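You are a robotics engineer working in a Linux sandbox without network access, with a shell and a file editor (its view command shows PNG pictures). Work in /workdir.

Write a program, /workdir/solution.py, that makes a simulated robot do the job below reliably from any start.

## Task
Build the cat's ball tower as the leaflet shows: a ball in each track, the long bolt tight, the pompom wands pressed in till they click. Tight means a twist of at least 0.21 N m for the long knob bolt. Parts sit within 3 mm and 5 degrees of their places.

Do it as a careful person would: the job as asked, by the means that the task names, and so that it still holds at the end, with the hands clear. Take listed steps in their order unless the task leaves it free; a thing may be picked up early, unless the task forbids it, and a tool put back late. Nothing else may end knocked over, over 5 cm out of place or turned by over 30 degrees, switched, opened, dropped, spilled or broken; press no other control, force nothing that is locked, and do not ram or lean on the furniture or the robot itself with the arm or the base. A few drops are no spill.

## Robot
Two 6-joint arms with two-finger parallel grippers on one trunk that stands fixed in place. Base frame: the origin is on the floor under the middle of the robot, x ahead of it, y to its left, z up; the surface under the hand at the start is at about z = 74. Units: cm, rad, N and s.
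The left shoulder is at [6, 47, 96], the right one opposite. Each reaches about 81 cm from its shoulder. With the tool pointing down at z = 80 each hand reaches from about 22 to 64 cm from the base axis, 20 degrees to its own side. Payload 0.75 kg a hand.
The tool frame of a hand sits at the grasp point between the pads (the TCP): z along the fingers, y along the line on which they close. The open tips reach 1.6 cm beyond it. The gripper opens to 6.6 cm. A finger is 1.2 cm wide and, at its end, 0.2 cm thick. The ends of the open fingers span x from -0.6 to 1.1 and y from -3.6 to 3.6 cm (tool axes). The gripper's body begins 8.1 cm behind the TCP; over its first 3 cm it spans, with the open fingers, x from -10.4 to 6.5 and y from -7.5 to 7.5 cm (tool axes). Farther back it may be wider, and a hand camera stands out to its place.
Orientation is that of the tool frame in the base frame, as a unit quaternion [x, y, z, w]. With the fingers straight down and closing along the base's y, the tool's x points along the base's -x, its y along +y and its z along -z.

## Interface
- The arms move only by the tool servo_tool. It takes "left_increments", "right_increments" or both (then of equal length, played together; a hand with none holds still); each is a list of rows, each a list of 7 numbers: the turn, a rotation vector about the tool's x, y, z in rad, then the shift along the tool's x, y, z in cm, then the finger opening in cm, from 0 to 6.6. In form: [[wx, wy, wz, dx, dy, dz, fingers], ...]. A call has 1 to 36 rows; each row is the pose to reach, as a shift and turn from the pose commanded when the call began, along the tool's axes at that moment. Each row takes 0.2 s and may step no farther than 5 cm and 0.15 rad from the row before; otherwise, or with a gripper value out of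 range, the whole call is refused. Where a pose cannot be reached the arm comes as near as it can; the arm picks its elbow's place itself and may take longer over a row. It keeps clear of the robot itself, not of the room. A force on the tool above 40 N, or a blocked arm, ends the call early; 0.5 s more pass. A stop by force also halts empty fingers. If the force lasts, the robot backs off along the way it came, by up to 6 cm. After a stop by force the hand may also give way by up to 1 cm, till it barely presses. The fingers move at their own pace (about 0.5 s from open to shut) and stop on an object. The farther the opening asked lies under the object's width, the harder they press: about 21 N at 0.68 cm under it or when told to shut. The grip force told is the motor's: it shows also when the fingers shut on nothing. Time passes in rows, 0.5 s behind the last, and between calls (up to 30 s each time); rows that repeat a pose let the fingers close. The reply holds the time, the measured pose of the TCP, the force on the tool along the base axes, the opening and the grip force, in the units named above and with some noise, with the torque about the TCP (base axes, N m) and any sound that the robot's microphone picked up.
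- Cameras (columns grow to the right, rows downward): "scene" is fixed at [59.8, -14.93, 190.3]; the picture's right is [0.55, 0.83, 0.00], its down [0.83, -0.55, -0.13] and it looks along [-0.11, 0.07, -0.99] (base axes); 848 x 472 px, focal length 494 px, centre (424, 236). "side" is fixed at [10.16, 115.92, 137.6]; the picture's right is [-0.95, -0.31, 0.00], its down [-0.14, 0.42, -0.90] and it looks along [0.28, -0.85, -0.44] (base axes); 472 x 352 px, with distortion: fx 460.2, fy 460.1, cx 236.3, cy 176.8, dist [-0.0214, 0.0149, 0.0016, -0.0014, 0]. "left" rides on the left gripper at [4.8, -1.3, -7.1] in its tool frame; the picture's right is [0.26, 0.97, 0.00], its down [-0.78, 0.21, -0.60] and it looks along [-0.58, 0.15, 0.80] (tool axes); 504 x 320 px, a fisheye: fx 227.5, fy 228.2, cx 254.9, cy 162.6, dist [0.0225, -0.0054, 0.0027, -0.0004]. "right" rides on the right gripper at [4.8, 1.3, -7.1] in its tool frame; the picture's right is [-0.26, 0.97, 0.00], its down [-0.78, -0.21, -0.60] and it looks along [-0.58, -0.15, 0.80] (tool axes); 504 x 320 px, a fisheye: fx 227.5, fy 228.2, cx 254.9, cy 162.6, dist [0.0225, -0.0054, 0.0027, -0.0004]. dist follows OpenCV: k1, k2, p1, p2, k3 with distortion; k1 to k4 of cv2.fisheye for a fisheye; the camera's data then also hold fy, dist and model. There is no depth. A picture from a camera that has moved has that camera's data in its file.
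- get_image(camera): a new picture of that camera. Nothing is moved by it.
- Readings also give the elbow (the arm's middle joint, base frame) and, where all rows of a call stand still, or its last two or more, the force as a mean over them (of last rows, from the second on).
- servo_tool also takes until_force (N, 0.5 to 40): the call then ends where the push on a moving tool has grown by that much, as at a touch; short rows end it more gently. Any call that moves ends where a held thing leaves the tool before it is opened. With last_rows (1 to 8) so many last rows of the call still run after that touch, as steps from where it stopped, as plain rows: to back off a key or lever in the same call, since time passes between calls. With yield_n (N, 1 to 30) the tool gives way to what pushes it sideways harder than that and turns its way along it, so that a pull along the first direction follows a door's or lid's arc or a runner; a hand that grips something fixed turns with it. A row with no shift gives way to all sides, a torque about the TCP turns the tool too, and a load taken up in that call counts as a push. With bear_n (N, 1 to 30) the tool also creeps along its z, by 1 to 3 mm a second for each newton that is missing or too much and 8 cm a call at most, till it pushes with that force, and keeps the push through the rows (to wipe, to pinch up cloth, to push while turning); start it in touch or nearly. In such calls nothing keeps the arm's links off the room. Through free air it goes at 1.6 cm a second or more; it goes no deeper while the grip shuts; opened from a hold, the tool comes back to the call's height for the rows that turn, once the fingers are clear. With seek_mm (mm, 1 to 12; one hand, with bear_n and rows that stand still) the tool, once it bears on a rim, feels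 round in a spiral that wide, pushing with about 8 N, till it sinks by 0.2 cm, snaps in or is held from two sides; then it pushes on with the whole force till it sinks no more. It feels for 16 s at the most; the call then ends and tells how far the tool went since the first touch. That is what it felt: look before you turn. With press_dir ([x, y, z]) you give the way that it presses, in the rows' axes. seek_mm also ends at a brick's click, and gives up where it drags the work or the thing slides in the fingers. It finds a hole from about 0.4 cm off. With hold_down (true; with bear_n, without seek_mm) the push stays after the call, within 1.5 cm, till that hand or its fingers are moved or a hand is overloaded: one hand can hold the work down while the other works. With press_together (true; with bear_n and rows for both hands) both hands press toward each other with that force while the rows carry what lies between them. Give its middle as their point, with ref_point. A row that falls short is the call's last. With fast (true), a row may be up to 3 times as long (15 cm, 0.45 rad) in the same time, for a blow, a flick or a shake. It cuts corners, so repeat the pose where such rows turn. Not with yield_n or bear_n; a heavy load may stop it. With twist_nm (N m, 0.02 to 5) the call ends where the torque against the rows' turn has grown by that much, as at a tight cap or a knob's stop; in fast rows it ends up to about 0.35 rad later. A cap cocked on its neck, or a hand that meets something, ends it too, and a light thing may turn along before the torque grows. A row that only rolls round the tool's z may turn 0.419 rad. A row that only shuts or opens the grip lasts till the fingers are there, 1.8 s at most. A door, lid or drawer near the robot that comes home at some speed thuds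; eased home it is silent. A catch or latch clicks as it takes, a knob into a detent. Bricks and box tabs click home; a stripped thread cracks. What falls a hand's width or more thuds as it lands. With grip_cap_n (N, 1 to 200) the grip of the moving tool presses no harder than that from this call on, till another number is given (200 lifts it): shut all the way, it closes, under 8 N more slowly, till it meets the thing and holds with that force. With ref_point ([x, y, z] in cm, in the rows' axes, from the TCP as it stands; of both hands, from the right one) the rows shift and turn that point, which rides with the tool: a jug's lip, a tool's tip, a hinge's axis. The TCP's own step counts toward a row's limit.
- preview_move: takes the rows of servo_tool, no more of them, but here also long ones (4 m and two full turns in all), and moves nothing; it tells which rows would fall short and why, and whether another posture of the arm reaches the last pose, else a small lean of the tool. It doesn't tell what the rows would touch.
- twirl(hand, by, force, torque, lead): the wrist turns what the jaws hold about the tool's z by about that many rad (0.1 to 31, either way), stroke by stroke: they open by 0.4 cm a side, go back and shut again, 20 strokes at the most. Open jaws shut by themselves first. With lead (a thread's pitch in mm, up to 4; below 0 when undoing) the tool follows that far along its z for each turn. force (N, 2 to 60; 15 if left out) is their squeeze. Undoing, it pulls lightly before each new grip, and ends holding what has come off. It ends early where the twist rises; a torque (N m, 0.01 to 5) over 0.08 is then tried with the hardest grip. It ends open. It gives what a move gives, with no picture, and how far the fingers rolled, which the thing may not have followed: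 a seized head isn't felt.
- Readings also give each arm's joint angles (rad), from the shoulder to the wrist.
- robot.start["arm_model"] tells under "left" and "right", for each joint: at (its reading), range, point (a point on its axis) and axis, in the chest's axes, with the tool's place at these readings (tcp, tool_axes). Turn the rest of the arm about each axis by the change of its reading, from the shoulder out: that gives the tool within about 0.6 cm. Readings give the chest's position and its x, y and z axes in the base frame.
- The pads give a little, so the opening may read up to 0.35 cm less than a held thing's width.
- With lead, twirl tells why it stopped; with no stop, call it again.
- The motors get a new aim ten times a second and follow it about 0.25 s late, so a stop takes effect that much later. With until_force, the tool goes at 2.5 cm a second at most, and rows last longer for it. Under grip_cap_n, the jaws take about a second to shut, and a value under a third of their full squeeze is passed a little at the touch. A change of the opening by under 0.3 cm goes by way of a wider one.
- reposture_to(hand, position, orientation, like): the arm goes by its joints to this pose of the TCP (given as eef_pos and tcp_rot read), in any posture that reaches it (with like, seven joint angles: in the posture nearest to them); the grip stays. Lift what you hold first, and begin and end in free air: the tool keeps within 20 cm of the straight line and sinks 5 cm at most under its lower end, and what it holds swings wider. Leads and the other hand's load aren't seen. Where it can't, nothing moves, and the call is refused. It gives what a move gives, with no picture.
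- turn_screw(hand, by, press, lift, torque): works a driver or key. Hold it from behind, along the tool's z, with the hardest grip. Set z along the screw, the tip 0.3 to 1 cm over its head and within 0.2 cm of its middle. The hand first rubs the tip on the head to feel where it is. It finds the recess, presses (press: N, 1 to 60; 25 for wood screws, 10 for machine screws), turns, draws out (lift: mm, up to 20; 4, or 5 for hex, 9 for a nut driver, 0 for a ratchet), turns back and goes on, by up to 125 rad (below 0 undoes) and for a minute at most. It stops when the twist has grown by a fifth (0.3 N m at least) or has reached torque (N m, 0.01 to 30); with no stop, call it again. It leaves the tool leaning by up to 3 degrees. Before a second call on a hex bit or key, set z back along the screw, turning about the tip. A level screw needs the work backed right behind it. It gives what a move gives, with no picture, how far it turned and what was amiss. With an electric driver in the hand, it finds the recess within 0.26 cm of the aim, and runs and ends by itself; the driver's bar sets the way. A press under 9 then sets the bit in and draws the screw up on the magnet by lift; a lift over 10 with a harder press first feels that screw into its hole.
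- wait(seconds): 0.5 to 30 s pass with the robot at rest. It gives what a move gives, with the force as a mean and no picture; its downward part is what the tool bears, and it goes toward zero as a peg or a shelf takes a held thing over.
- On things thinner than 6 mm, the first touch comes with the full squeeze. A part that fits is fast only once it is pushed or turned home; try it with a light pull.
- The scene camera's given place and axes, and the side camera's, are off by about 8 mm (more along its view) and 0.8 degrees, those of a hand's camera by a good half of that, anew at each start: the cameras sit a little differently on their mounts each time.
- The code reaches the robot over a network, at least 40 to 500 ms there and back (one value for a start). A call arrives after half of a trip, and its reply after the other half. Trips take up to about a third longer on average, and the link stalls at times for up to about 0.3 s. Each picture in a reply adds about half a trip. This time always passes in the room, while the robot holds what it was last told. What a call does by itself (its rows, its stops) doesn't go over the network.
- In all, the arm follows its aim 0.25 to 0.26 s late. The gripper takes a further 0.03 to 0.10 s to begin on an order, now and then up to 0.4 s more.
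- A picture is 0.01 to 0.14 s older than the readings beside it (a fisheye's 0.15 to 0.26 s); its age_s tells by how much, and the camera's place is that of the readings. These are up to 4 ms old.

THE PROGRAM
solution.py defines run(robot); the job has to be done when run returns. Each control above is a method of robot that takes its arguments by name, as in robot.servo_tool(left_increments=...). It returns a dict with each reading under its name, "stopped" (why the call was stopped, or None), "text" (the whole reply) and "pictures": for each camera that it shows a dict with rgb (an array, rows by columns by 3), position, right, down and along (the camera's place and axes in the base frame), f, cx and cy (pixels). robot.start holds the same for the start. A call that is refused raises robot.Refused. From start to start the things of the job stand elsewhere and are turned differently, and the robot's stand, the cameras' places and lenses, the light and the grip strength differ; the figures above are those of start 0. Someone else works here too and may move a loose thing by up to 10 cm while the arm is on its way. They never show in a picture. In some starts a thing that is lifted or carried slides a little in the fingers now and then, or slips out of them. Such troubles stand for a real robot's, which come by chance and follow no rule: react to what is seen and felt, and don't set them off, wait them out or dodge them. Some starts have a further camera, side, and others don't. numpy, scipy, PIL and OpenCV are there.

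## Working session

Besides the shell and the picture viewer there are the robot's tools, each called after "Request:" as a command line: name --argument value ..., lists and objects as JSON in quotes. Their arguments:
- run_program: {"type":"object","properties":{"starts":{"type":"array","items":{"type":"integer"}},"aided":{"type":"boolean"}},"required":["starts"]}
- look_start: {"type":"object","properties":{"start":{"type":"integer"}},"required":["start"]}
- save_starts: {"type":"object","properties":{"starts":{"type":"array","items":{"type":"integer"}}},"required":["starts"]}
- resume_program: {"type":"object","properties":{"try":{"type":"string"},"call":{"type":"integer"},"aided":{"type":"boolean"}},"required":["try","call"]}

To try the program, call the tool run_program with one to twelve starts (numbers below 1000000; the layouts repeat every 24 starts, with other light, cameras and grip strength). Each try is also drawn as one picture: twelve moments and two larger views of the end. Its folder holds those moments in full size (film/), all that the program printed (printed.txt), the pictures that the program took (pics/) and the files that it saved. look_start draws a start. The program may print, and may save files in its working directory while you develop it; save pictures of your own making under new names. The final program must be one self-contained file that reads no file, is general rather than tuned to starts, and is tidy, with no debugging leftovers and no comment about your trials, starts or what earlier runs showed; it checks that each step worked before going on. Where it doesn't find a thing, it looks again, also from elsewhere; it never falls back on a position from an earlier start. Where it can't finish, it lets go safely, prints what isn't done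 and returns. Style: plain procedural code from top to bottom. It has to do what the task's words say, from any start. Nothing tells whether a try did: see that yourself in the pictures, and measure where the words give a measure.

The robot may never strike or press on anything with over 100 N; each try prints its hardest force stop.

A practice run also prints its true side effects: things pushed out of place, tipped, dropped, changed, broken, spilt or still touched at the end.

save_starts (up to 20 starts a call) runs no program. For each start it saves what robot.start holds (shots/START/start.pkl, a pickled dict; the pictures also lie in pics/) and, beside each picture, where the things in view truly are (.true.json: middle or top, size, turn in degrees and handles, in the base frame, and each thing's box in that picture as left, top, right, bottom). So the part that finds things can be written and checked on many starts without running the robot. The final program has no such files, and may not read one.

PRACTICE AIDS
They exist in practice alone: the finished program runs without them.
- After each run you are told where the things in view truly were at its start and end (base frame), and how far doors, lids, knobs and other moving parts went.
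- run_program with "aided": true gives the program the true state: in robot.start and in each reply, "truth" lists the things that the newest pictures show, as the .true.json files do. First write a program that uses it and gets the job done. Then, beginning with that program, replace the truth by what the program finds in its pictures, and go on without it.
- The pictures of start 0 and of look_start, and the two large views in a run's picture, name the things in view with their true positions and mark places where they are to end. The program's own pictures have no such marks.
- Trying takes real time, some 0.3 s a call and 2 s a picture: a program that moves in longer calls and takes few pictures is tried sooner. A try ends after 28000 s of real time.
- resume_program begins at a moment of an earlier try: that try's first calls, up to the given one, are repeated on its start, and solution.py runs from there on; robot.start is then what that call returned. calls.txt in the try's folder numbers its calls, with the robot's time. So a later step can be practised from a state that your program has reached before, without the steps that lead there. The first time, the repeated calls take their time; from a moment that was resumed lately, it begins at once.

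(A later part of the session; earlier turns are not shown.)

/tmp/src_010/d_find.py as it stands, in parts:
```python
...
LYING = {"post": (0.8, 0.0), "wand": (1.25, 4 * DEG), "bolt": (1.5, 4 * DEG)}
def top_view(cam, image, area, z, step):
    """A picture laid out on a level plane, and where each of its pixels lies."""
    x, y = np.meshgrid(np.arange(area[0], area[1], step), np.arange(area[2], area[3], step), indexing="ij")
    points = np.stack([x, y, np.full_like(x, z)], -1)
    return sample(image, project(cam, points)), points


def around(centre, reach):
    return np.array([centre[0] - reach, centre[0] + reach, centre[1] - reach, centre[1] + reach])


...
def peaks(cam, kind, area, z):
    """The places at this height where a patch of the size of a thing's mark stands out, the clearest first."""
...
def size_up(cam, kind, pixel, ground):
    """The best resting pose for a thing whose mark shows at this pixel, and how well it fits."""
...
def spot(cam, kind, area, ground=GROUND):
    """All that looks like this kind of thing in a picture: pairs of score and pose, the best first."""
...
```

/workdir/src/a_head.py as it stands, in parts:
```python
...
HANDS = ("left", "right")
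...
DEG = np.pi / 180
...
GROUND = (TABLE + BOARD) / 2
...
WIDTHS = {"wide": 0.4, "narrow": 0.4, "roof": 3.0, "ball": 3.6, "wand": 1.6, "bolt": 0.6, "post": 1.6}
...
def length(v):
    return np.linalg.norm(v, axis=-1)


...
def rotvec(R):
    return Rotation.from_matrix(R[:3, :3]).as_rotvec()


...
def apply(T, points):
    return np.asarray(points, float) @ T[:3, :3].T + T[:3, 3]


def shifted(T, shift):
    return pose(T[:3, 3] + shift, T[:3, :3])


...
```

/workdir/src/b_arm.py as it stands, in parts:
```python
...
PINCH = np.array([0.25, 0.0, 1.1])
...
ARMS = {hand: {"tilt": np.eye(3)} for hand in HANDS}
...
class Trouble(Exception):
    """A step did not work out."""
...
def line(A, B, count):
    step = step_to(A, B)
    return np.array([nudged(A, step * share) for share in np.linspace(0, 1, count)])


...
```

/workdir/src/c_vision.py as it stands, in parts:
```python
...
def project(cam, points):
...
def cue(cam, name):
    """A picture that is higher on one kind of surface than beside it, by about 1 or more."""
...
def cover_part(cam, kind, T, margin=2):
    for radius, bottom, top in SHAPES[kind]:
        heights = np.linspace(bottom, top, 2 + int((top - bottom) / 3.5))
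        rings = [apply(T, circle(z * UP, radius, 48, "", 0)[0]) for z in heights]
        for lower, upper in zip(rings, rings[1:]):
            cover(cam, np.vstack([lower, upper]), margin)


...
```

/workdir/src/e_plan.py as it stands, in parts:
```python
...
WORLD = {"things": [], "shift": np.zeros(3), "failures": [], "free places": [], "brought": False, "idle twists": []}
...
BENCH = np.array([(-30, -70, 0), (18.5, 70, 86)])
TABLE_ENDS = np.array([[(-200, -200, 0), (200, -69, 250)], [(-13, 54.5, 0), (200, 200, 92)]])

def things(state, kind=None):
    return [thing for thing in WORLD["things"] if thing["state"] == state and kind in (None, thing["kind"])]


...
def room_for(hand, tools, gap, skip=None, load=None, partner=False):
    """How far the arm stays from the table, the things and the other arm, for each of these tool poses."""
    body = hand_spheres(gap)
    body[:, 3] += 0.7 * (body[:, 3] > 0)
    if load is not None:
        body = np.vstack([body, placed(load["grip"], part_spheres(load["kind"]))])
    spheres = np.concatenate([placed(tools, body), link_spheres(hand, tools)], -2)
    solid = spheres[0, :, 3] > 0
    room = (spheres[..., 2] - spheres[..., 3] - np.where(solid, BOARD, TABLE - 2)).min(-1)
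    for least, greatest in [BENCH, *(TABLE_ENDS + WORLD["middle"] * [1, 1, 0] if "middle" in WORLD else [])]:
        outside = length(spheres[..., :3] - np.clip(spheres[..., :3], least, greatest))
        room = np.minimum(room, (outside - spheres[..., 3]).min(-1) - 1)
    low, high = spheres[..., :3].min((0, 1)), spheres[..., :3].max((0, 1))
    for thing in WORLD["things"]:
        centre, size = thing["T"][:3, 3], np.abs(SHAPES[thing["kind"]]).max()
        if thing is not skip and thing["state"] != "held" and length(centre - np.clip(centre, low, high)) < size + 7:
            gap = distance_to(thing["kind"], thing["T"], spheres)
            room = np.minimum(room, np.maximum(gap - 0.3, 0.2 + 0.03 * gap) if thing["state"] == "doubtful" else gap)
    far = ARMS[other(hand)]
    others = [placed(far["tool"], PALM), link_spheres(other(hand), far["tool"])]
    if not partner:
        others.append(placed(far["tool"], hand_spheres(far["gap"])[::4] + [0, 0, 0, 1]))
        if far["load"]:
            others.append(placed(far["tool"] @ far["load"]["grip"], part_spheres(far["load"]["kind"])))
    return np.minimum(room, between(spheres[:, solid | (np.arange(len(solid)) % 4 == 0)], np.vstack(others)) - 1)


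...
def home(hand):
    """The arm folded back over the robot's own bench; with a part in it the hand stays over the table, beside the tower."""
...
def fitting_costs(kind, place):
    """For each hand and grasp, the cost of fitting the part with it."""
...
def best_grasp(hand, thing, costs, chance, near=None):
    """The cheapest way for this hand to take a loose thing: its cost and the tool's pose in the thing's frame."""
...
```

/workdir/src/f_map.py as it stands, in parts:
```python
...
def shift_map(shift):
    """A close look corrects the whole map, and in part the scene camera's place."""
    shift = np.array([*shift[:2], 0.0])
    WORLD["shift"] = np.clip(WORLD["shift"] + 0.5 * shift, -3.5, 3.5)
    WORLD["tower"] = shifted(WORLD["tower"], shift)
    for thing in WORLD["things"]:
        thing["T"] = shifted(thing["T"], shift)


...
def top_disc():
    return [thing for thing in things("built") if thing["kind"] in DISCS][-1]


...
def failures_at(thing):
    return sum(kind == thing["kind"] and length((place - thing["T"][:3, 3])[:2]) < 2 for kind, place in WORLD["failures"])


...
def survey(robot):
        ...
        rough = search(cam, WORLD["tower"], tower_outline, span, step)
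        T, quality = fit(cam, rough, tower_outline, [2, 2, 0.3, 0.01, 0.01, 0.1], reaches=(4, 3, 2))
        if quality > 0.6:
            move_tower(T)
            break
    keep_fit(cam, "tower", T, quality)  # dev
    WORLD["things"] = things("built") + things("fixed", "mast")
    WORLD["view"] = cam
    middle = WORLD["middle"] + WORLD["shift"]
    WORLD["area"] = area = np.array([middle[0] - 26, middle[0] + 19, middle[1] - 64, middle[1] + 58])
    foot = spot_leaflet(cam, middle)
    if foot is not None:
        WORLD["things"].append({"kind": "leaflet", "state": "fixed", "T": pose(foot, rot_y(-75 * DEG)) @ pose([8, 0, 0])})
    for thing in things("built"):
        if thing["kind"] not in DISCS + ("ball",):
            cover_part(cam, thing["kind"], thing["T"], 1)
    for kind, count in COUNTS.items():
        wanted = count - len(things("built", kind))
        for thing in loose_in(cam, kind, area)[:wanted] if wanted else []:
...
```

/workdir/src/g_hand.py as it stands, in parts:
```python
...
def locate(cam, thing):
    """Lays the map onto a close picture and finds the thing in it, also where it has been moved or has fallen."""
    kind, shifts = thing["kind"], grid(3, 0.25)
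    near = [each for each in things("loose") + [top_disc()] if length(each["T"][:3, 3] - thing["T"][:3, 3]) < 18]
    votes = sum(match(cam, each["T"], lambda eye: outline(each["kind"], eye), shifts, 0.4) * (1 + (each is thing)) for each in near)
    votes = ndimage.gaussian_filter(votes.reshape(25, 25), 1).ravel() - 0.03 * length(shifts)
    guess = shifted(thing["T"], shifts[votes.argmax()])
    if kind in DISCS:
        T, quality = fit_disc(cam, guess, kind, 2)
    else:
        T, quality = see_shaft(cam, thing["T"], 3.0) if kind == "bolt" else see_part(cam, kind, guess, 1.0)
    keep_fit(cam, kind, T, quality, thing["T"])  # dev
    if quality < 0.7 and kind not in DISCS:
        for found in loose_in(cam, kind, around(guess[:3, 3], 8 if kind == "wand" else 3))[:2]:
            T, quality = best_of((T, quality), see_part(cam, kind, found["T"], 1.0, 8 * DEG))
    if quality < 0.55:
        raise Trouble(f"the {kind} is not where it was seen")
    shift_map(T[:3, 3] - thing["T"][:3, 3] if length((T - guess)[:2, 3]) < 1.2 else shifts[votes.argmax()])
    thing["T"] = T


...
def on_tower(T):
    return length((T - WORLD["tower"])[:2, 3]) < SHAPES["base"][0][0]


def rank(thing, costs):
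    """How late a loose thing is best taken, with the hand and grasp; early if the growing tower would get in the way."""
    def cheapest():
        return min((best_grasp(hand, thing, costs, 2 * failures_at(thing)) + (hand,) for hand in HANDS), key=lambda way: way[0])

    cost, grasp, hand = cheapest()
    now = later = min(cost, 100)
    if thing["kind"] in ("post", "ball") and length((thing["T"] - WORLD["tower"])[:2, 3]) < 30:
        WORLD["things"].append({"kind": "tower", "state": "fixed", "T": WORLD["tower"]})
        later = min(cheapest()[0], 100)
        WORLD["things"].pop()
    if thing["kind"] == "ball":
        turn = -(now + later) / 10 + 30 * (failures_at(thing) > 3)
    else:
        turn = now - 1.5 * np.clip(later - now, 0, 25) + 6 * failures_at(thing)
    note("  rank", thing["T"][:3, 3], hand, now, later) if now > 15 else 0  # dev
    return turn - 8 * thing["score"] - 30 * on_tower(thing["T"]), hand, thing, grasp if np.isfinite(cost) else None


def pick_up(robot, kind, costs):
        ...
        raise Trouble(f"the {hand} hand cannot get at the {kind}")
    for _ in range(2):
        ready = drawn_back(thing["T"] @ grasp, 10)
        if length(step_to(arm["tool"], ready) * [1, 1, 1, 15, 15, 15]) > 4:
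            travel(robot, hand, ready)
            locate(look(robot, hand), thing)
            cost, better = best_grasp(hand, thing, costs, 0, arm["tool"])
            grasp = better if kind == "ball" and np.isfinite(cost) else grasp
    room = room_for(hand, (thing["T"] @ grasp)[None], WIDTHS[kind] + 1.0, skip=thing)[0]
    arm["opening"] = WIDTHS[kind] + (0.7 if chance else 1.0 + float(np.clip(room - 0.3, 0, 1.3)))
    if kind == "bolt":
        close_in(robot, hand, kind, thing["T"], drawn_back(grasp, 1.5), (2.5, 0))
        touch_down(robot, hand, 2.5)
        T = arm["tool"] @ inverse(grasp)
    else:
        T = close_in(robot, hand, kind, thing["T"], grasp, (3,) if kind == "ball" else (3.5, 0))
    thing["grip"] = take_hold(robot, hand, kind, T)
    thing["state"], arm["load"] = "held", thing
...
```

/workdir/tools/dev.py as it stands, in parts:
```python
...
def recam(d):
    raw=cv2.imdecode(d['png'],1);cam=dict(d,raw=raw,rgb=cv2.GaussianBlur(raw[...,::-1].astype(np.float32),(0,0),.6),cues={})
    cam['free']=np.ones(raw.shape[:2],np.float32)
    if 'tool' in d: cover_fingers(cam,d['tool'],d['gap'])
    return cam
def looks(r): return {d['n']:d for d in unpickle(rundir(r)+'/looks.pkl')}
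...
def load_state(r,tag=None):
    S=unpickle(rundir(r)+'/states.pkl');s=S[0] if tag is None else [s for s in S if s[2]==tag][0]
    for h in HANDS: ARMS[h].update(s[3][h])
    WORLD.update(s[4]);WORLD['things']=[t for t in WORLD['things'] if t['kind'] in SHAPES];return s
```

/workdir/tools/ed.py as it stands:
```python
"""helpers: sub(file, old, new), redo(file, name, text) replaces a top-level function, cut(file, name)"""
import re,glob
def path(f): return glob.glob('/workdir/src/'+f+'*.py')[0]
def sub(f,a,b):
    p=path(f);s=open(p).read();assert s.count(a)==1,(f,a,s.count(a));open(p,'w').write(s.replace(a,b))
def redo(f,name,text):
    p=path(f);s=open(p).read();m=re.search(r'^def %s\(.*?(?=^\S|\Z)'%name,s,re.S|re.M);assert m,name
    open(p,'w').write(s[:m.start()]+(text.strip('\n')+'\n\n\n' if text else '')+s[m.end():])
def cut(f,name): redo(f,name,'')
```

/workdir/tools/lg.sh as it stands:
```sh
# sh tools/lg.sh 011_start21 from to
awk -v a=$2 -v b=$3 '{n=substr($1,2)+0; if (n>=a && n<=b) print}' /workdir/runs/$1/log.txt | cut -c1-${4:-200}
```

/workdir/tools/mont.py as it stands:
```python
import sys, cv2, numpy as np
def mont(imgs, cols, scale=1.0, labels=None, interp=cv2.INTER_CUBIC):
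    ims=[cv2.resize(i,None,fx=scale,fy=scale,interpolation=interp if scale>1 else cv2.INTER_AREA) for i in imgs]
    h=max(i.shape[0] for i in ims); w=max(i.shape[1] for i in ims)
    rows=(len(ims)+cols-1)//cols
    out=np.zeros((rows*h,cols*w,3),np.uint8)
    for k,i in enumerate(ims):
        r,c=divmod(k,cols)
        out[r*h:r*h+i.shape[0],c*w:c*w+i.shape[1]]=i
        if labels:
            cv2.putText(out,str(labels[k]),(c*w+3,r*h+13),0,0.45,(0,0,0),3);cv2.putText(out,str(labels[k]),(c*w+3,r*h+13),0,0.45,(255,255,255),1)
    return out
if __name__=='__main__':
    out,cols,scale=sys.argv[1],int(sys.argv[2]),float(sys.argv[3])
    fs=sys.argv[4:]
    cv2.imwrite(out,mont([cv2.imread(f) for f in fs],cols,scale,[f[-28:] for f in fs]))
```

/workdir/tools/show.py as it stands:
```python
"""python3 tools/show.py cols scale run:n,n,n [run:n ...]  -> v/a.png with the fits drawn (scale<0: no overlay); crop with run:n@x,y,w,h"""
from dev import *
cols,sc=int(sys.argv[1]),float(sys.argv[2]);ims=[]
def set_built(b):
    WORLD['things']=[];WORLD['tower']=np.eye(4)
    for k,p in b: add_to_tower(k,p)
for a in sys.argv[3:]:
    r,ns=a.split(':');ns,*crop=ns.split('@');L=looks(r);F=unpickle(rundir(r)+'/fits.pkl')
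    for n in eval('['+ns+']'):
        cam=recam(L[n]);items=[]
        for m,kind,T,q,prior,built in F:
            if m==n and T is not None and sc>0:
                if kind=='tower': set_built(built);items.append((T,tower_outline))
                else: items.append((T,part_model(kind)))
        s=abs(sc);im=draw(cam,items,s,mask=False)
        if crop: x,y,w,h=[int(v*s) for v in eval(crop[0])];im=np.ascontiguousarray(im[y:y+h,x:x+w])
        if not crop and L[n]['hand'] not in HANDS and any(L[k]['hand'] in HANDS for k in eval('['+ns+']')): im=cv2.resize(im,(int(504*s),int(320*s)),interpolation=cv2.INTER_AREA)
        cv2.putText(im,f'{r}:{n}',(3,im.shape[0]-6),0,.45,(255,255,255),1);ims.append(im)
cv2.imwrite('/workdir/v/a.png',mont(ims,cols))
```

```bash
cd /workdir && cat > tools/t.py <<'E'
import sys; sys.path.insert(0,'tools')
from ed import *
sub('g','''    room = room_for(hand, (thing["T"] @ grasp)[None], WIDTHS[kind] + 1.0, skip=thing)[0]
''','''    if kind == "ball" and length(apply(grasp, PINCH)) > 1:
        raise Trouble(f"the ball lies beyond the {hand} hand's reach")
    room = room_for(hand, (thing["T"] @ grasp)[None], WIDTHS[kind] + 1.0, skip=thing)[0]
''')
E
python3 tools/t.py; for s in 64 61; do echo == $s; grep "STATE\|TROUBLE\|pick post\|seat \|survey\|heard\|threaded" runs/015_start$s/log.txt | sed "s/survey.*'post'/P/" | cut -c1-110 | sed 's/^\[\([0-9]*\) [0-9]*s\]/\1/' | head -75 | paste -sd'|' | sed 's/|\([0-9]* STATE\)/\n\1/g'; done
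```

```text
== 64
4 P: [93, 93, 93, 92, 90, 89, 86, 84, 72]} 9|11 P: [93, 93, 93, 92, 90, 89, 87, 84, 73]} 9
23 STATE 0|25 P: [93, 93, 93, 92, 90, 88, 86, 84, 73]} 9|25 pick post right [38.24  2.03 76.77] 1.38 lean 23.0 z 0.8 |50 threaded post 0|55 seat post [-0.13 -0.02  0.24] 0.05 4.06 0.88
55 STATE 1|57 P: [93, 93, 92, 90, 89, 87, 84, 72]} 9|57 pick post right [36.25  9.45 76.71] 1.36 lean 31.0 z 0.8 |81 threaded post 0|86 seat post [-0.18  0.06  0.18] 0.04 2.34 0.8
86 STATE 2|88 P: [93, 93, 90, 89, 86, 84, 73]} 10|88 pick post right [39.82 -2.81 76.72] 1.28 lean 23.0 z 0.8 |116 threaded post 0|121 seat post [ 0.17  0.08 -0.12] 0.08 4.02 0.78
121 STATE 3|123 P: [93, 93, 88, 86, 84, 73]} 8|141 P: [93, 93, 89, 87, 84, 74]} 9
141 STATE 4|142 P: [93, 93, 88, 86, 85, 73]} 10|186 threaded wide 0|192 seat wide [-0.01  0.06  0.07] 0.06 0.87 0.9
192 STATE 5|195 P: [93, 93, 89, 87, 85, 77]} 8|195 pick post right [ 40.12 -10.6   76.73] 1.45 lean 23.0 z 0.8 |219 threaded post 0|224 seat post [-0.03 -0.01  0.23] 0.11 3.56 0.87
224 STATE 6|226 P: [93, 93, 89, 87, 76]} 10|226 pick post right [ 69.05 -34.53  76.87] 1.75 lean 31.0 z 0.8 |228 TROUBLE the post is not where it was seen |230 P: [93, 93, 89, 87, 76]} 11|230 pick post right [ 43.2  -22.68  76.77] 1.74 lean 23.0 z 0.8 |259 threaded post 0|264 seat post [-0.12  0.01  0.3 ] 0.08 3.94 0.9
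264 STATE 7|266 P: [93, 93, 89, 87]} 9|266 pick post left [34.79 18.16 76.72] 5.86 lean 12.0 z 1.1 |307 threaded post 0|312 seat post [ 0.12  0.14 -0.11] 0.04 2.21 0.8
312 STATE 8|314 P: [93, 88, 86]} 9|353 P: [93, 88, 87]} 8
353 STATE 9|354 P: [93, 89, 87]} 12|384 threaded narrow 0|390 seat narrow [-0.03  0.04 -0.02] 0.05 1.17 0.89
390 STATE 10|393 P: [93, 88, 86]} 10|393 pick post left [41.85 31.6  76.72] 7.2 lean 31.0 z 1.1 |434 threaded post 0|439 seat post [-0.1  -0.05  0.18] 0.04 3.0 0.82
439 STATE 11|441 P: [93, 73]} 15|441 pick post right [ 58.58 -25.27  88.42] -28.64 lean 31.0 z 0.8 |471 threaded post 0|476 seat post [-0.04 -0.02  0.02] 0.02 0.98 0.79
476 STATE 12|478 P: [93]} 14|478 pick post left [45.84 32.26 76.75] 7.33 lean 31.0 z 1.1 |517 threaded post 0|522 seat post [ 0.12  0.16 -0.16] 0.02 2.66 0.81
522 STATE 13|524 P: []} 12|544 P: []} 10
544 STATE 14|545 P: []} 14|571 threaded roof 0|577 seat roof [0.02 0.01 0.94] 0.81 0.84 0.17|577 TROUBLE the roof does not sit in its place |581 P: []} 13|583 seat roof [ 0.1  -0.19  0.87] 0.79 2.46 0.19|585 TROUBLE the roof is not where it was seen 
== 61
4 P: [93, 93, 93, 93, 93, 91, 91, 89, 88]} 11|11 P: [93, 93, 93, 93, 93, 92, 90, 89, 89]} 12
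15 STATE 0|17 P: [93, 93, 93, 93, 93, 91, 91, 89, 89]} 0|17 pick post right [38.35 -3.47 76.8 ] 1.55 lean 23.0 z 0.8 |45 threaded post 0|50 seat post [ 0.11  0.25 -0.04] 0.18 3.38 0.77
50 STATE 1|52 P: [93, 93, 93, 93, 93, 90, 90, 88]} 0|52 pick post right [ 31.58 -21.61  76.78] 1.94 lean 23.0 z 0.8 |79 threaded post 0|84 seat post [-0.28  0.06  0.34] 0.05 2.24 0.85
84 STATE 2|86 P: [93, 93, 93, 93, 90, 89, 88]} 0|86 pick post right [26.74  0.63 76.79] 2.0 lean 23.0 z 0.8 |115 threaded post 0|120 seat post [0.08 0.01 0.01] 0.08 0.94 0.9
120 STATE 3|122 P: [93, 93, 92, 92, 91, 89]} 0|143 P: [93, 93, 93, 92, 90, 89]} 0
143 STATE 4|144 P: [93, 93, 93, 92, 90, 88]} 0|189 threaded wide 0|195 seat wide [-0.06  0.08  0.11] 0.07 0.11 0.91
195 STATE 5|198 P: [93, 93, 93, 92, 90, 89]} 0|198 pick post right [ 28.18 -20.54  76.77] 1.65 lean 23.0 z 0.8 |225 threaded post 0|230 seat post [ 0.08  0.08 -0.08] 0.02 0.62 0.8
230 STATE 6|232 P: [93, 93, 93, 93, 90]} 0|232 pick post right [ 27.44 -16.36  76.77] 1.99 lean 23.0 z 0.8 |260 threaded post 0|265 seat post [-0.09 -0.    0.11] 0.01 0.93 0.84
265 STATE 7|267 P: [93, 93, 93, 90]} 0|267 pick post left [38.22 14.94 75.12] 6.07 lean 90.0 z 1.05 lying|275 TROUBLE the fingers do not get to the post |280 P: [93, 93, 93, 90]} 0|280 pick post left [29.73 19.86 76.7 ] 6.87 lean 12.0 z 1.1 |324 threaded post 0|329 seat post [-0.04 -0.13  0.16] 0.06 1.54 0.75
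329 STATE 8|331 P: [93, 93, 90]} 0|353 P: [93, 93, 90]} 0
353 STATE 9|354 P: [93, 93, 90]} 0|384 threaded narrow 0|390 seat narrow [ 0.05 -0.08 -0.06] 0.05 0.47 0.9
390 STATE 10|393 P: [93, 93, 90]} 0|393 pick post left [27.85 24.24 76.74] 8.69 lean 12.0 z 1.1 |441 threaded post 0|446 seat post [0.08 0.06 0.01] 0.07 1.17 0.76
446 STATE 11|448 P: [93, 90]} 0|448 pick post left [38.84 15.88 75.11] 12.54 lean 75.0 z 1.05 lying|492 threaded post 0|497 seat post [-0.09 -0.    0.09] 0.01 1.09 0.79
497 STATE 12|499 P: [93]} 0|499 pick post left [37.36 26.12 76.73] 37.08 lean 60.0 z 1.05 |501 TROUBLE the left hand cannot get at the post |504 P: [93]} 0|504 pick post left [37.65 26.45 76.73] 106.0 lean |506 TROUBLE the left hand cannot get at the post |510 P: [93]} 0|510 pick post left [38.18 26.74 76.73] 112.0 lean |512 TROUBLE the left hand cannot get at the post |516 P: []} 0|516 pick post left [68.76 19.69 75.25] 100.0 lean lying|518 TROUBLE the post is not where it was seen |522 P: [93]} 0|522 pick post left [38.53 26.92 76.73] 118.0 lean |524 TROUBLE the left hand cannot get at the post 
```

```bash
cd /workdir && grep -n "look .* scene" runs/015_start64/log.txt | grep "\[393\|\[441\|\[478" ; grep "look " runs/015_start61/log.txt | grep "\[499\|\[501\|\[17 ";  grep "look " runs/015_start69/log.txt | grep "\[67[0-9]\|\[1[0-9] "; sh tools/lg.sh 015_start69 670 682 140 | grep -v "fit\|look"
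```

```text
561:[393 628s] look 122 scene
634:[441 704s] look 137 scene
695:[478 751s] look 148 scene
[17 44s] look 8 scene
[499 810s] look 148 scene
[501 818s] look 149 left
[11 30s] look 5 scene
[13 38s] look 6 right
[15 43s] look 7 scene
[17 53s] look 8 right
[19 56s] look 9 right
[671 1108s] look 180 right
[673 1113s] look 181 scene
[675 1120s] look 182 left
[679 1128s] look 183 scene
[671 1108s]   tilt right [2.48 2.41 0.05]
[671 1108s] seat post [ 0.11  0.05 -0.03] 0.05 1.76 0.75
[671 1108s] STATE 12
[673 1113s] survey {'base': [], 'wide': [], 'narrow': [], 'roof': [81], 'ball': [91], 'wand': [93, 92, 77], 'bolt': [78], 'post': [93]} 0
[673 1113s]   rank [44.65 40.76 76.72] left 100 100
[673 1113s] pick post left [44.65 40.76 76.72] 100.0 lean 
[675 1120s] TROUBLE the left hand cannot get at the post 
[679 1128s] survey {'base': [], 'wide': [], 'narrow': [], 'roof': [81], 'ball': [91], 'wand': [93, 92, 77], 'bolt': [79], 'post': [93]} 0
[679 1128s]   rank [44.01 40.71 76.73] left 100 100
[679 1128s] pick post left [44.01 40.71 76.73] 106.0 lean 
[681 1135s] TROUBLE the left hand cannot get at the post 
```

```bash
cd /workdir && python3 tools/show.py 3 1.0 015_64:122@230,60,450,320 015_64:137@230,60,450,320 015_61:148@200,30,450,320 015_61:149@30,0,450,320 015_69:181@150,0,450,320 015_69:182@30,0,450,320
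```

```text
(no output)
```

View /workdir/v/a.png

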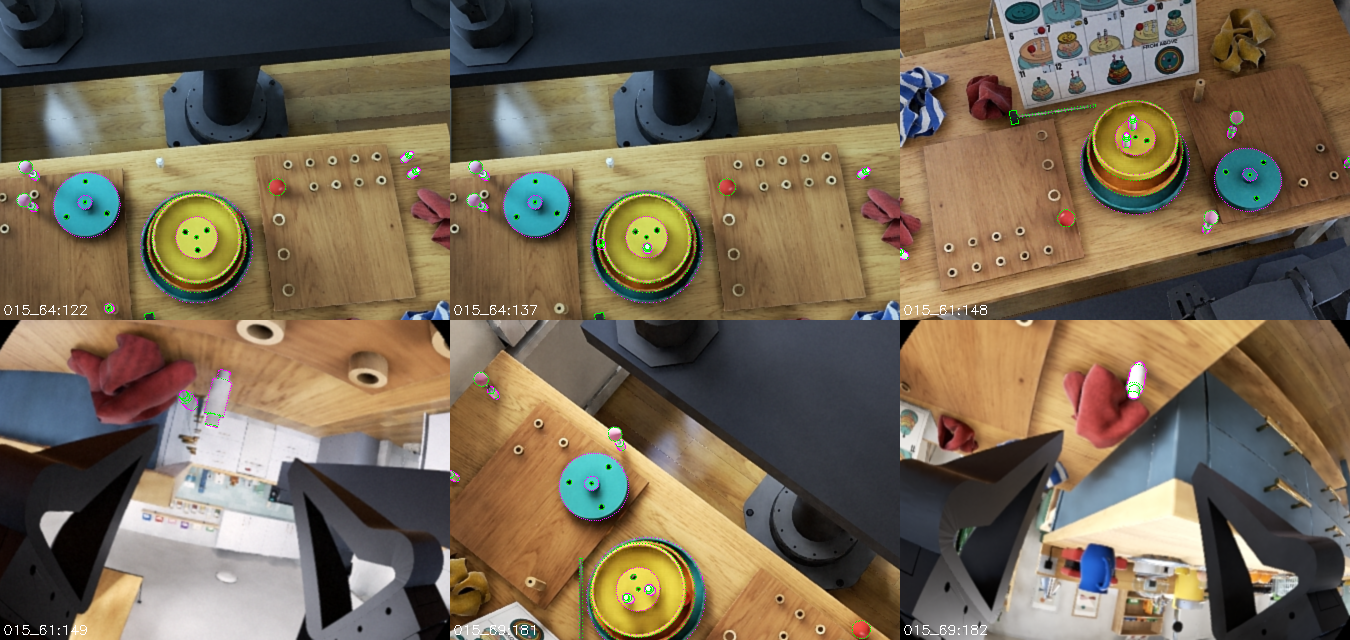

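```bash
cd /workdir && cat > tools/t.py <<'E'
from dev import *
for r in ('015_61','015_69'):
    s=load_state(r,12)
    for h in HANDS: ARMS[h]['tool']=home(h)
    kind,place=WORLD['steps'][12];costs=fitting_costs(kind,place)
    print(r,WORLD['tower'][:3,3],WORLD['middle'],place[:3,3],{h:costs[h].min(1)[:10] for h in HANDS})
    for t in WORLD['things']:
        if t['state']!='built': print('   ',t['kind'],t['state'],t['T'][:3,3])
    for th in things('loose','post'):
        print(th['T'][:3,3],best_grasp('left',th,costs,0)[0])
    print({h:rotvec(ARMS[h]['tilt'])/DEG for h in HANDS})
E
python3 tools/t.py; cat src/d_find.py
```

```text
015_61 [ 47.75 -24.88  76.8 ] [ 46.71 -27.09  76.66] [-1.2  -2.08 11.5 ] {'left': array([inf, inf, inf, inf, inf, inf, inf, inf, inf, inf]), 'right': array([2.7 , 0.83, 0.62, 1.05, 2.06, 3.53, 1.66, 1.38, 1.83, 2.83])}
    leaflet fixed [ 69.74 -23.35  81.73]
    roof loose [ 38.12 -47.73  76.51]
    ball loose [37.89 -7.91 76.19]
    wand loose [ 49.54 -47.37  76.58]
    wand loose [ 29.15 -35.85  76.54]
    wand loose [ 36.72 -70.23  76.52]
    bolt loose [64.47 -0.8  75.73]
    post loose [37.49 26.22 76.73]
    post held [39.11 16.08 76.09]
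    tube fixed [ 59.32 -42.05  83.4 ]
[37.49 26.22 76.73] inf
{'left': array([-1.29, -0.55,  0.01]), 'right': array([ 1.78,  2.26, -0.07])}
015_69 [ 55.85 -12.84  76.8 ] [ 52.2  -14.5   77.13] [-1.2  -2.08 11.5 ] {'left': array([inf, inf, inf, inf, inf, inf, inf, inf, inf, inf]), 'right': array([2.68, 0.81, 0.36, 0.8 , 1.75, 3.49, 1.61, 1.16, 1.58, 2.53])}
    leaflet fixed [ 76.42 -13.36  81.73]
    roof loose [ 44.8  -35.95  76.61]
    ball loose [34.91 25.31 76.23]
    wand loose [ 61.13 -60.3   76.56]
    wand loose [ 42.15 -65.85  76.6 ]
    wand loose [ 34.54 -37.03  76.52]
    bolt loose [ 72.29 -16.21  76.29]
    post loose [46.15 41.64 76.72]
    post held [70.96 11.98 76.82]
    tube fixed [ 67.2  -30.81  83.4 ]
[46.15 41.64 76.72] inf
{'left': array([ 4.11, -4.2 , -0.15]), 'right': array([2.48, 2.41, 0.05])}
# ---------------------------------------------------------------- finding things

# What stands out on each thing: its cue, its radius, its place on the thing's axis and how much it has to stand out.
MARKS = {"ball": ("red", BALL, 0, 0.25), "wand": ("pink", POMPOM, POMPOM_HEIGHT, 0.35), "bolt": ("dark", 1.2, 0, 0.25),
         "post": ("white", 1.0, 0, 0.2)}
LYING = {"post": (0.8, 0.0), "wand": (1.25, 4 * DEG), "bolt": (1.5, 4 * DEG)}


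def top_view(cam, image, area, z, step):
    """A picture laid out on a level plane, and where each of its pixels lies."""
    x, y = np.meshgrid(np.arange(area[0], area[1], step), np.arange(area[2], area[3], step), indexing="ij")
    points = np.stack([x, y, np.full_like(x, z)], -1)
    return sample(image, project(cam, points)), points


def around(centre, reach):
    return np.array([centre[0] - reach, centre[0] + reach, centre[1] - reach, centre[1] + reach])


def inside(area, point):
    return area[0] <= point[0] <= area[1] and area[2] <= point[1] <= area[3]


def peaks(cam, kind, area, z):
    """The places at this height where a patch of the size of a thing's mark stands out, the clearest first."""
    name, radius, _, least = MARKS[kind]
    padded = area + 2 * radius * np.array([-1, 1, -1, 1])
    view, points = top_view(cam, np.dstack([cue(cam, name) * cam["free"], cam["free"]]), padded, z, radius / 4)
    near, far = (cv2.GaussianBlur(view, (0, 0), sigma) for sigma in (2.0, 5.0))
    contrast = (near[..., 0] - near[..., 1] * far[..., 0] / (far[..., 1] + 1e-6)) / np.maximum(near[..., 1], 0.8)
    top = (contrast > least) & (contrast == ndimage.maximum_filter(contrast, 7))
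    return [point for point in points[top][np.argsort(-contrast[top])] if inside(area, point)]


def resting_poses(cam, kind, pixel, ground):
    """The ways in which a thing may rest with its mark on this pixel: one list standing and one lying."""
    mark = MARKS[kind][2] * UP
    ways = []
    if kind != "bolt":
        ways.append([pose(at_height(cam, pixel, ground - SHAPES[kind][0][1] + mark[2]) - mark)])
    if kind in LYING:
        height, slope = LYING[kind]
        point = at_height(cam, pixel, ground + height)
        turns = [rot_z(heading) @ rot_y(slope - np.pi / 2) for heading in streaks(cam, kind, point)]
        ways.append([pose(point - R @ mark, R) for R in turns])
    return ways


def streaks(cam, kind, point):
    """The two headings along which a lying thing most likely stretches from its mark."""
    name, width, along = {"post": ("white", 1.3, np.linspace(-1.8, 1.8, 7)), "wand": ("white", 1.3, np.linspace(4.8, 7.4, 7)),
                          "bolt": ("steel", 0.75, np.linspace(2, 17, 31))}[kind]
    headings = np.arange(0, 360, 1.5) * DEG
    line = point + (level(headings) - LYING[kind][1] * UP)[:, None] * along[:, None]
    pixels = project(cam, line + width / 3 * np.arange(-5, 6)[:, None, None, None] * level(headings + np.pi / 2)[:, None])
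    values, free = sample(cue(cam, name), pixels), sample(cam["free"], pixels).min(0) > 0.99
    ridge = (np.clip(values[3:8] - np.maximum(values[:5], values[6:]), -0.5, 1.2) * free).mean(2).max(0)
    ridge[ridge < ndimage.maximum_filter1d(ridge, 21, mode="wrap")] = -1
    return headings[np.argsort(-ridge)[:1 if kind == "post" else 2]]


def size_up(cam, kind, pixel, ground):
    """The best resting pose for a thing whose mark shows at this pixel, and how well it fits."""
    def model(eye):
        return outline(kind, eye)

    best = (-1.0, None)
    for poses in resting_poses(cam, kind, pixel, ground):
        for rough in poses:
            tilt = 0.02 if rough[2, 2] < 0.5 else 0.01
            T, quality = fit(cam, search(cam, rough, model, 0.8, 0.2), model, [2, 2, 0.4, tilt, tilt, 0.2],
                                rough, (4, 2), 0)
            best = max(best, ((quality + match(cam, T, model, np.zeros((1, 3)), 0.3)[0]) / 2, T), key=lambda b: b[0])
    return best


def spot_disc(cam, kind, area, z):
    def rings(eye):
        return outline(kind, eye)

    places = top_view(cam, cam["free"], area, z, 0.9)[1].reshape(-1, 3)
    middle = places.mean(0)
    rough = pose(places[match(cam, pose(middle), lambda eye: rings(eye)[:2], places - middle, 0.8).argmax()])
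    T, quality = fit(cam, search(cam, rough, rings, 1.5, 0.3), rings, [3, 3, 0.4, 0.02, 0.02, 0.1], None, (6, 4, 2), 0)
    return [((quality + match(cam, T, rings, np.zeros((1, 3)), 0.3)[0]) / 2, turn_to_holes(cam, T, kind)[0])]


def spot(cam, kind, area, ground=GROUND):
    """All that looks like this kind of thing in a picture: pairs of score and pose, the best first."""
    if kind in DISCS:
        return spot_disc(cam, kind, area, ground - SHAPES[kind][0][1])
    places = peaks(cam, kind, area, ground + (1.5 if kind == "bolt" else MARKS[kind][2] - SHAPES[kind][0][1]))
    seen = [size_up(cam, kind, project(cam, place), ground) for place in places[:25]]
    found = []
    for score, T in sorted(seen, key=lambda pair: -pair[0]):
        if score > 0.15 and all(length(T[:3, 3] - known[:3, 3]) > 1.6 for _, known in found):
            found.append((score, T))
    return found


def spot_bores(cam, area, z):
    """Dark bores in pale wood, as on top of the tray's holders, taken to lie at this height."""
    view, points = top_view(cam, np.dstack([cam["rgb"], cam["free"]]), area, z, 0.15)
    r, g, b, free = np.moveaxis(view, -1, 0)
    bright = np.log(r + g + b + 25)
    wood = np.where((free > 0.99) & (g > 0.68 * r) & (g < r) & (b > 0.35 * r) & (b < 0.9 * r), bright, 0)
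    ring = np.abs(np.hypot(*np.indices((9, 9)) - 4) - 4) < 0.5
    depth = (ndimage.percentile_filter(wood, 15, footprint=ring) - bright) * (free > 0.99)
    top = (depth > 0.15) & (depth == ndimage.maximum_filter(depth, 9))
    return list(zip(points[top], depth[top]))


def spot_leaflet(cam, base):
    """The leaflet's foot: the near side of the large white sheet beyond the base."""
    view, points = top_view(cam, cam["rgb"], around(base + [24, 0, 0], 12) + [0, 0, -20, 20], TABLE, 0.5)
    paper = (view.min(2) > 0.7 * view.max(2)) & (view.min(2) > 70)
    labels, count = ndimage.label(ndimage.binary_opening(ndimage.binary_closing(paper), iterations=2))
    if not count:
        return None
    sheet = points[np.isin(labels, np.flatnonzero(np.bincount(labels.ravel())[1:] > 80) + 1)]
    return np.array([np.percentile(sheet[:, 0], 2), np.median(sheet[:, 1]), TABLE]) if len(sheet) else None
```

```bash
cd /workdir && cat > tools/t.py <<'E'
from dev import *
ims=[]
for r,n in (('015_56',None),('015_69',181)):
    s=load_state(r,12);L=looks(r)
    n=n or [k for k in L if L[k]['hand']=='scene'][-1]
    cam=recam(L[n]);first=[L[k] for k in L if L[k]['hand']=='scene'][0];cam['T']=first['T']
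    m=WORLD['middle'];print(r,m,cam['T'][:3,3])
    for z in (74,88):
        v,p=top_view(cam,cam['rgb'],np.array([m[0]-40,m[0]+45,m[1]+30,m[1]+95]),z,.2)
        im=np.clip(v[...,::-1],0,255).astype(np.uint8).copy()
        for y in range(40,95,10): cv2.line(im,((y-30)*5,0),((y-30)*5,425),(0,255,0),1);cv2.putText(im,str(y),((y-30)*5,12),0,.4,(255,255,255))
        for x in range(-30,45,10): cv2.putText(im,'-'+str(x),(0,(x+40)*5+3),0,.4,(255,255,255))
        ims.append(im)
cv2.imwrite('v/a.png',np.hstack(ims))
E
python3 tools/t.py
```

```text
015_56 [ 53.02 -11.24  76.92] [ 22.15 -13.73 196.7 ]
015_69 [ 52.2  -14.5   77.13] [ 51.63   4.93 193.82]
```

View /workdir/v/a.png

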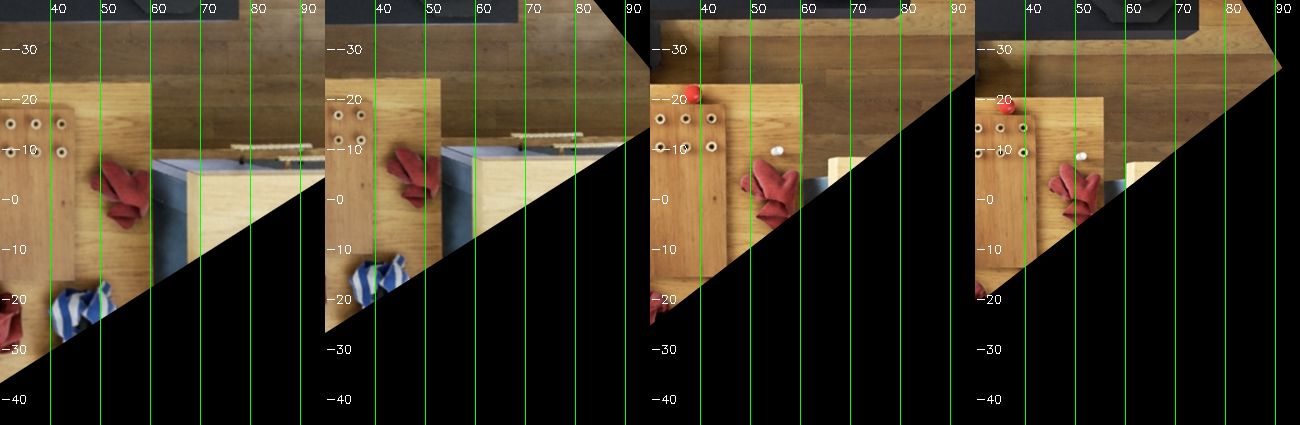

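```bash
cd /workdir && cat > tools/t.py <<'E'
import sys; sys.path.insert(0,'tools')
from ed import *
sub('e','[(-13, 54.5, 0), (200, 200, 92)]','[(-10, 60, 0), (200, 200, 89)]')
sub('e','''*(TABLE_ENDS + WORLD["middle"] * [1, 1, 0] if "middle" in WORLD else [])''','''*WORLD.get("table ends", [])''')
sub('f','''    WORLD["tower"] = shifted(WORLD["tower"], shift)
    for''','''    WORLD["tower"], WORLD["table ends"] = shifted(WORLD["tower"], shift), WORLD["table ends"] + shift
    for''')
sub('f','''    middle = WORLD["middle"] + WORLD["shift"]
''','''    middle = WORLD["middle"] + WORLD["shift"]
    WORLD["table ends"] = TABLE_ENDS + middle * [1, 1, 0]
''')
sub('g','''    guess = shifted(thing["T"], shifts[votes.argmax()])
''','''    guess = shifted(thing["T"], shifts[votes.argmax()])
    for built in things("built", kind):
        if kind in LYING and built["place"][2, 3] > top_disc()["place"][2, 3]:
            cover_part(cam, kind, shifted(built["T"], shifts[votes.argmax()]), 6)
''')
sub('g','- 30 * on_tower(thing["T"]),','- 30 * on_tower(thing["T"]) * (failures_at(thing) < 2),')
E
python3 tools/t.py
cat > tools/t.py <<'E'
from dev import *
s=load_state('015_64',11);L=looks('015_64')
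for n in (122,137,148):
    cam=recam(L[n])
    print([(round(sc,2),T[:3,3].round(0),T[2,2].round(1)) for sc,T in spot(cam,'post',WORLD['area'])[:7]])
p=np.array([38.6,-22.3,77]);u=project(cam,p).astype(int);print(u,cam['T'][:3,3])
print(size_up(cam,'post',project(cam,peaks(cam,'post',around(p,3),76.5)[0]),GROUND))
c=cam['raw'][u[1]-15:u[1]+15,u[0]-15:u[0]+15];w=cue(cam,'white')[u[1]-15:u[1]+15,u[0]-15:u[0]+15]
cv2.imwrite('v/a.png',cv2.resize(np.hstack([c,np.dstack([np.clip(w*100+100,0,255).astype(np.uint8)]*3)]),None,fx=8,fy=8,interpolation=0))
E
python3 tools/t.py; grep -n "def outline" -A62 src/c_vision.py | sed -n '1,75p' | cut -d- -f2- ; grep -n "def cue" -A24 src/c_vision.py | cut -d- -f2-
```

```text
[(np.float64(0.94), array([46., 32., 77.]), np.float64(1.0)), (np.float64(0.89), array([42., 32., 77.]), np.float64(1.0)), (np.float64(0.87), array([ 69., -35.,  77.]), np.float64(1.0)), (np.float64(0.78), array([ 63., -69.,  77.]), np.float64(1.0)), (np.float64(0.75), array([ 47., -51.,  77.]), np.float64(1.0)), (np.float64(0.72), array([ 39., -23.,  77.]), np.float64(1.0)), (np.float64(0.71), array([ 40., -50.,  77.]), np.float64(1.0))]
[(np.float64(0.94), array([45., 32., 77.]), np.float64(1.0)), (np.float64(0.87), array([ 69., -35.,  77.]), np.float64(1.0)), (np.float64(0.79), array([ 58., -17.,  77.]), np.float64(1.0)), (np.float64(0.77), array([ 63., -69.,  77.]), np.float64(1.0)), (np.float64(0.75), array([ 47., -51.,  77.]), np.float64(1.0)), (np.float64(0.72), array([ 39., -51.,  77.]), np.float64(1.0)), (np.float64(0.65), array([77., 27., 75.]), np.float64(-0.0))]
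[(np.float64(0.94), array([46., 32., 77.]), np.float64(1.0)), (np.float64(0.93), array([ 55., -14.,  77.]), np.float64(1.0)), (np.float64(0.88), array([ 69., -35.,  77.]), np.float64(1.0)), (np.float64(0.78), array([ 63., -69.,  77.]), np.float64(1.0)), (np.float64(0.75), array([ 47., -51.,  77.]), np.float64(1.0)), (np.float64(0.72), array([ 40., -50.,  77.]), np.float64(1.0)), (np.float64(0.71), array([ 39., -23.,  77.]), np.float64(1.0))]
[391 219] [ 76.36 -18.01 189.81]
(np.float64(0.7135593698913448), array([[  1.  ,   0.  ,   0.  ,  39.36],
       [ -0.  ,   1.  ,   0.  , -22.72],
       [ -0.  ,  -0.  ,   1.  ,  76.74],
       [  0.  ,   0.  ,   0.  ,   1.  ]]))
146:def outline(kind, eye, holes=()):
    """The edges that a part shows to an eye, both in the part's own frame."""
    shape = SHAPES[kind]
    if kind == "ball":
        return [sphere_edge(np.zeros(3), BALL, eye, "red")]
    if kind == "post":
        return [edge for cylinder in shape for edge in cylinder_edges(cylinder, shape, eye, "white")]
    if kind == "wand":
        pompom = sphere_edge(POMPOM_HEIGHT * UP, POMPOM, eye, "pink")
        return [edge for cylinder in shape[:2] for edge in cylinder_edges(cylinder, shape, eye, "white")] + [pompom]
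    if kind == "bolt":
        return [cylinder_edges(cylinder, shape, eye, name)[0] for cylinder, name in zip(shape, ("steel", "dark"))]
    if kind == "shaft":
        return [cylinder_edges(cylinder, SHAPES["bolt"], eye, "steel")[0] for cylinder in shape]
    if kind == "thread":
        return cylinder_edges(shape[0], SHAPES["bolt"], eye, "steel")[:1] + outline("bolt", eye)
    if kind == "knob":
        return cylinder_edges(shape[0], [], eye, "dark")
    if kind == "tube":
        return cylinder_edges(shape[0], [], eye, "bright") + [circle(0 * UP, 0.38, 10, "dark", 0.4)]
    radius, bottom, _ = shape[0]
    edges = cylinder_edges((radius, bottom + BEVEL, -BEVEL), shape[1:], eye, COLOURS[kind])[:1]
    if kind == "roof":
        radius, _, top = shape[1]
        edges += [circle(top * UP, radius, 28, "bright", 0.5), circle((top - 0.05) * UP, 0.38, 10, "dark", 0.4)]
    else:
        points, tangents, outward, *rest = circle(0 * UP, radius - RIM, 48, "bright", 0.2)
        edges += [circle(0 * UP, HUB[kind], 64, "bright", 0.8), circle(-0.05 * UP, 0.38, 10, "dark", 0.4),
                  (points, tangents, -outward, *rest)]
    return edges + [circle(hole_places(kind)[i] - 0.05 * UP, 0.52, 12, "dark", 0.5) for i in holes]


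def in_picture(cam, T, edge):
    """An edge's pixels, its outward normals there and the pixels per cm."""
    pixels = project(cam, apply(T, edge[0]))
    along = unit(project(cam, apply(T, edge[0] + 0.01 * edge[1])) - pixels)
    sight = edge[0] - apply(inverse(T), cam["T"][:3, 3])
    across = unit(np.cross(edge[1], sight))
    across *= np.sign((across * edge[2]).sum(1))[:, None]
    normals = np.stack([along[:, 1], -along[:, 0]], 1)
    scale = ((project(cam, apply(T, edge[0] + 0.01 * across)) - pixels) * normals).sum(1) / 0.01
    return pixels, normals * np.sign(scale)[:, None], np.abs(scale)


def edges_for(cam, T, model):
    return [edge for edge in model(apply(inverse(T), cam["T"][:3, 3])) if len(edge[0])]


def match(cam, T, model, shifts, width):
    """How well the outline sits on the picture, from -1 to 1, for each of these shifts of the part."""
    total, seen, count = 0.0, 0.0, 0
    for edge in edges_for(cam, T, model):
        if edge[3] == "any":
            continue
        if len(shifts) > 200:
            edge = only(edge, slice(None, None, 2))
        _, normals, scale = in_picture(cam, T, edge)
        offset = normals * np.clip(scale * min(width, 0.6 * edge[4]), 1.3, 7)[:, None]
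        pixels = project(cam, apply(T, edge[0]) + shifts[:, None])
        image = cue(cam, edge[3])
        free = (sample(cam["free"], pixels + offset) > 0.99) & (sample(cam["free"], pixels - offset) > 0.99)
        total = total + (free * np.clip(sample(image, pixels - offset) - sample(image, pixels + offset), -1, 1)).sum(1)
        seen = seen + free.sum(1)
49:def cue(cam, name):
    """A picture that is higher on one kind of surface than beside it, by about 1 or more."""
    if name not in cam["cues"]:
        r, g, b = np.moveaxis(cam["rgb"], -1, 0)
        total = r + g + b + 25
        if name == "teal":
            value = np.clip((g - r) / total, -0.1, 0.2) / 0.12
        elif name == "orange":
            value = np.maximum(1.5 * r - g - 0.5 * b - 1.5 * np.maximum(r + b - 2.5 * g, 0), 0) / total ** 0.5 / 1.6
        elif name == "yellow":
            value = (2 * g - b - r) / total / 0.1
        elif name == "red":
            value = np.maximum(r - g - 1.5 * np.maximum(g - b, 0), 0) / total / 0.15
        elif name == "pink":
            value = np.minimum(r - g, 1.5 * (b - g) + 0.3 * (r - g)) / total / 0.1
        elif name == "white":
            value = np.minimum(np.minimum(r, g), b) / (total + 40) / 0.07
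        elif name == "steel":
            value = (cam["rgb"].min(2) + 10) / (cam["rgb"].max(2) + 30) / 0.2
        elif name == "dark":
            value = -np.log(cam["rgb"].max(2) + 40) / 0.45
        elif name == "bright":
            value = np.log(total) / 0.15
        else:
            value = 0 * total
```

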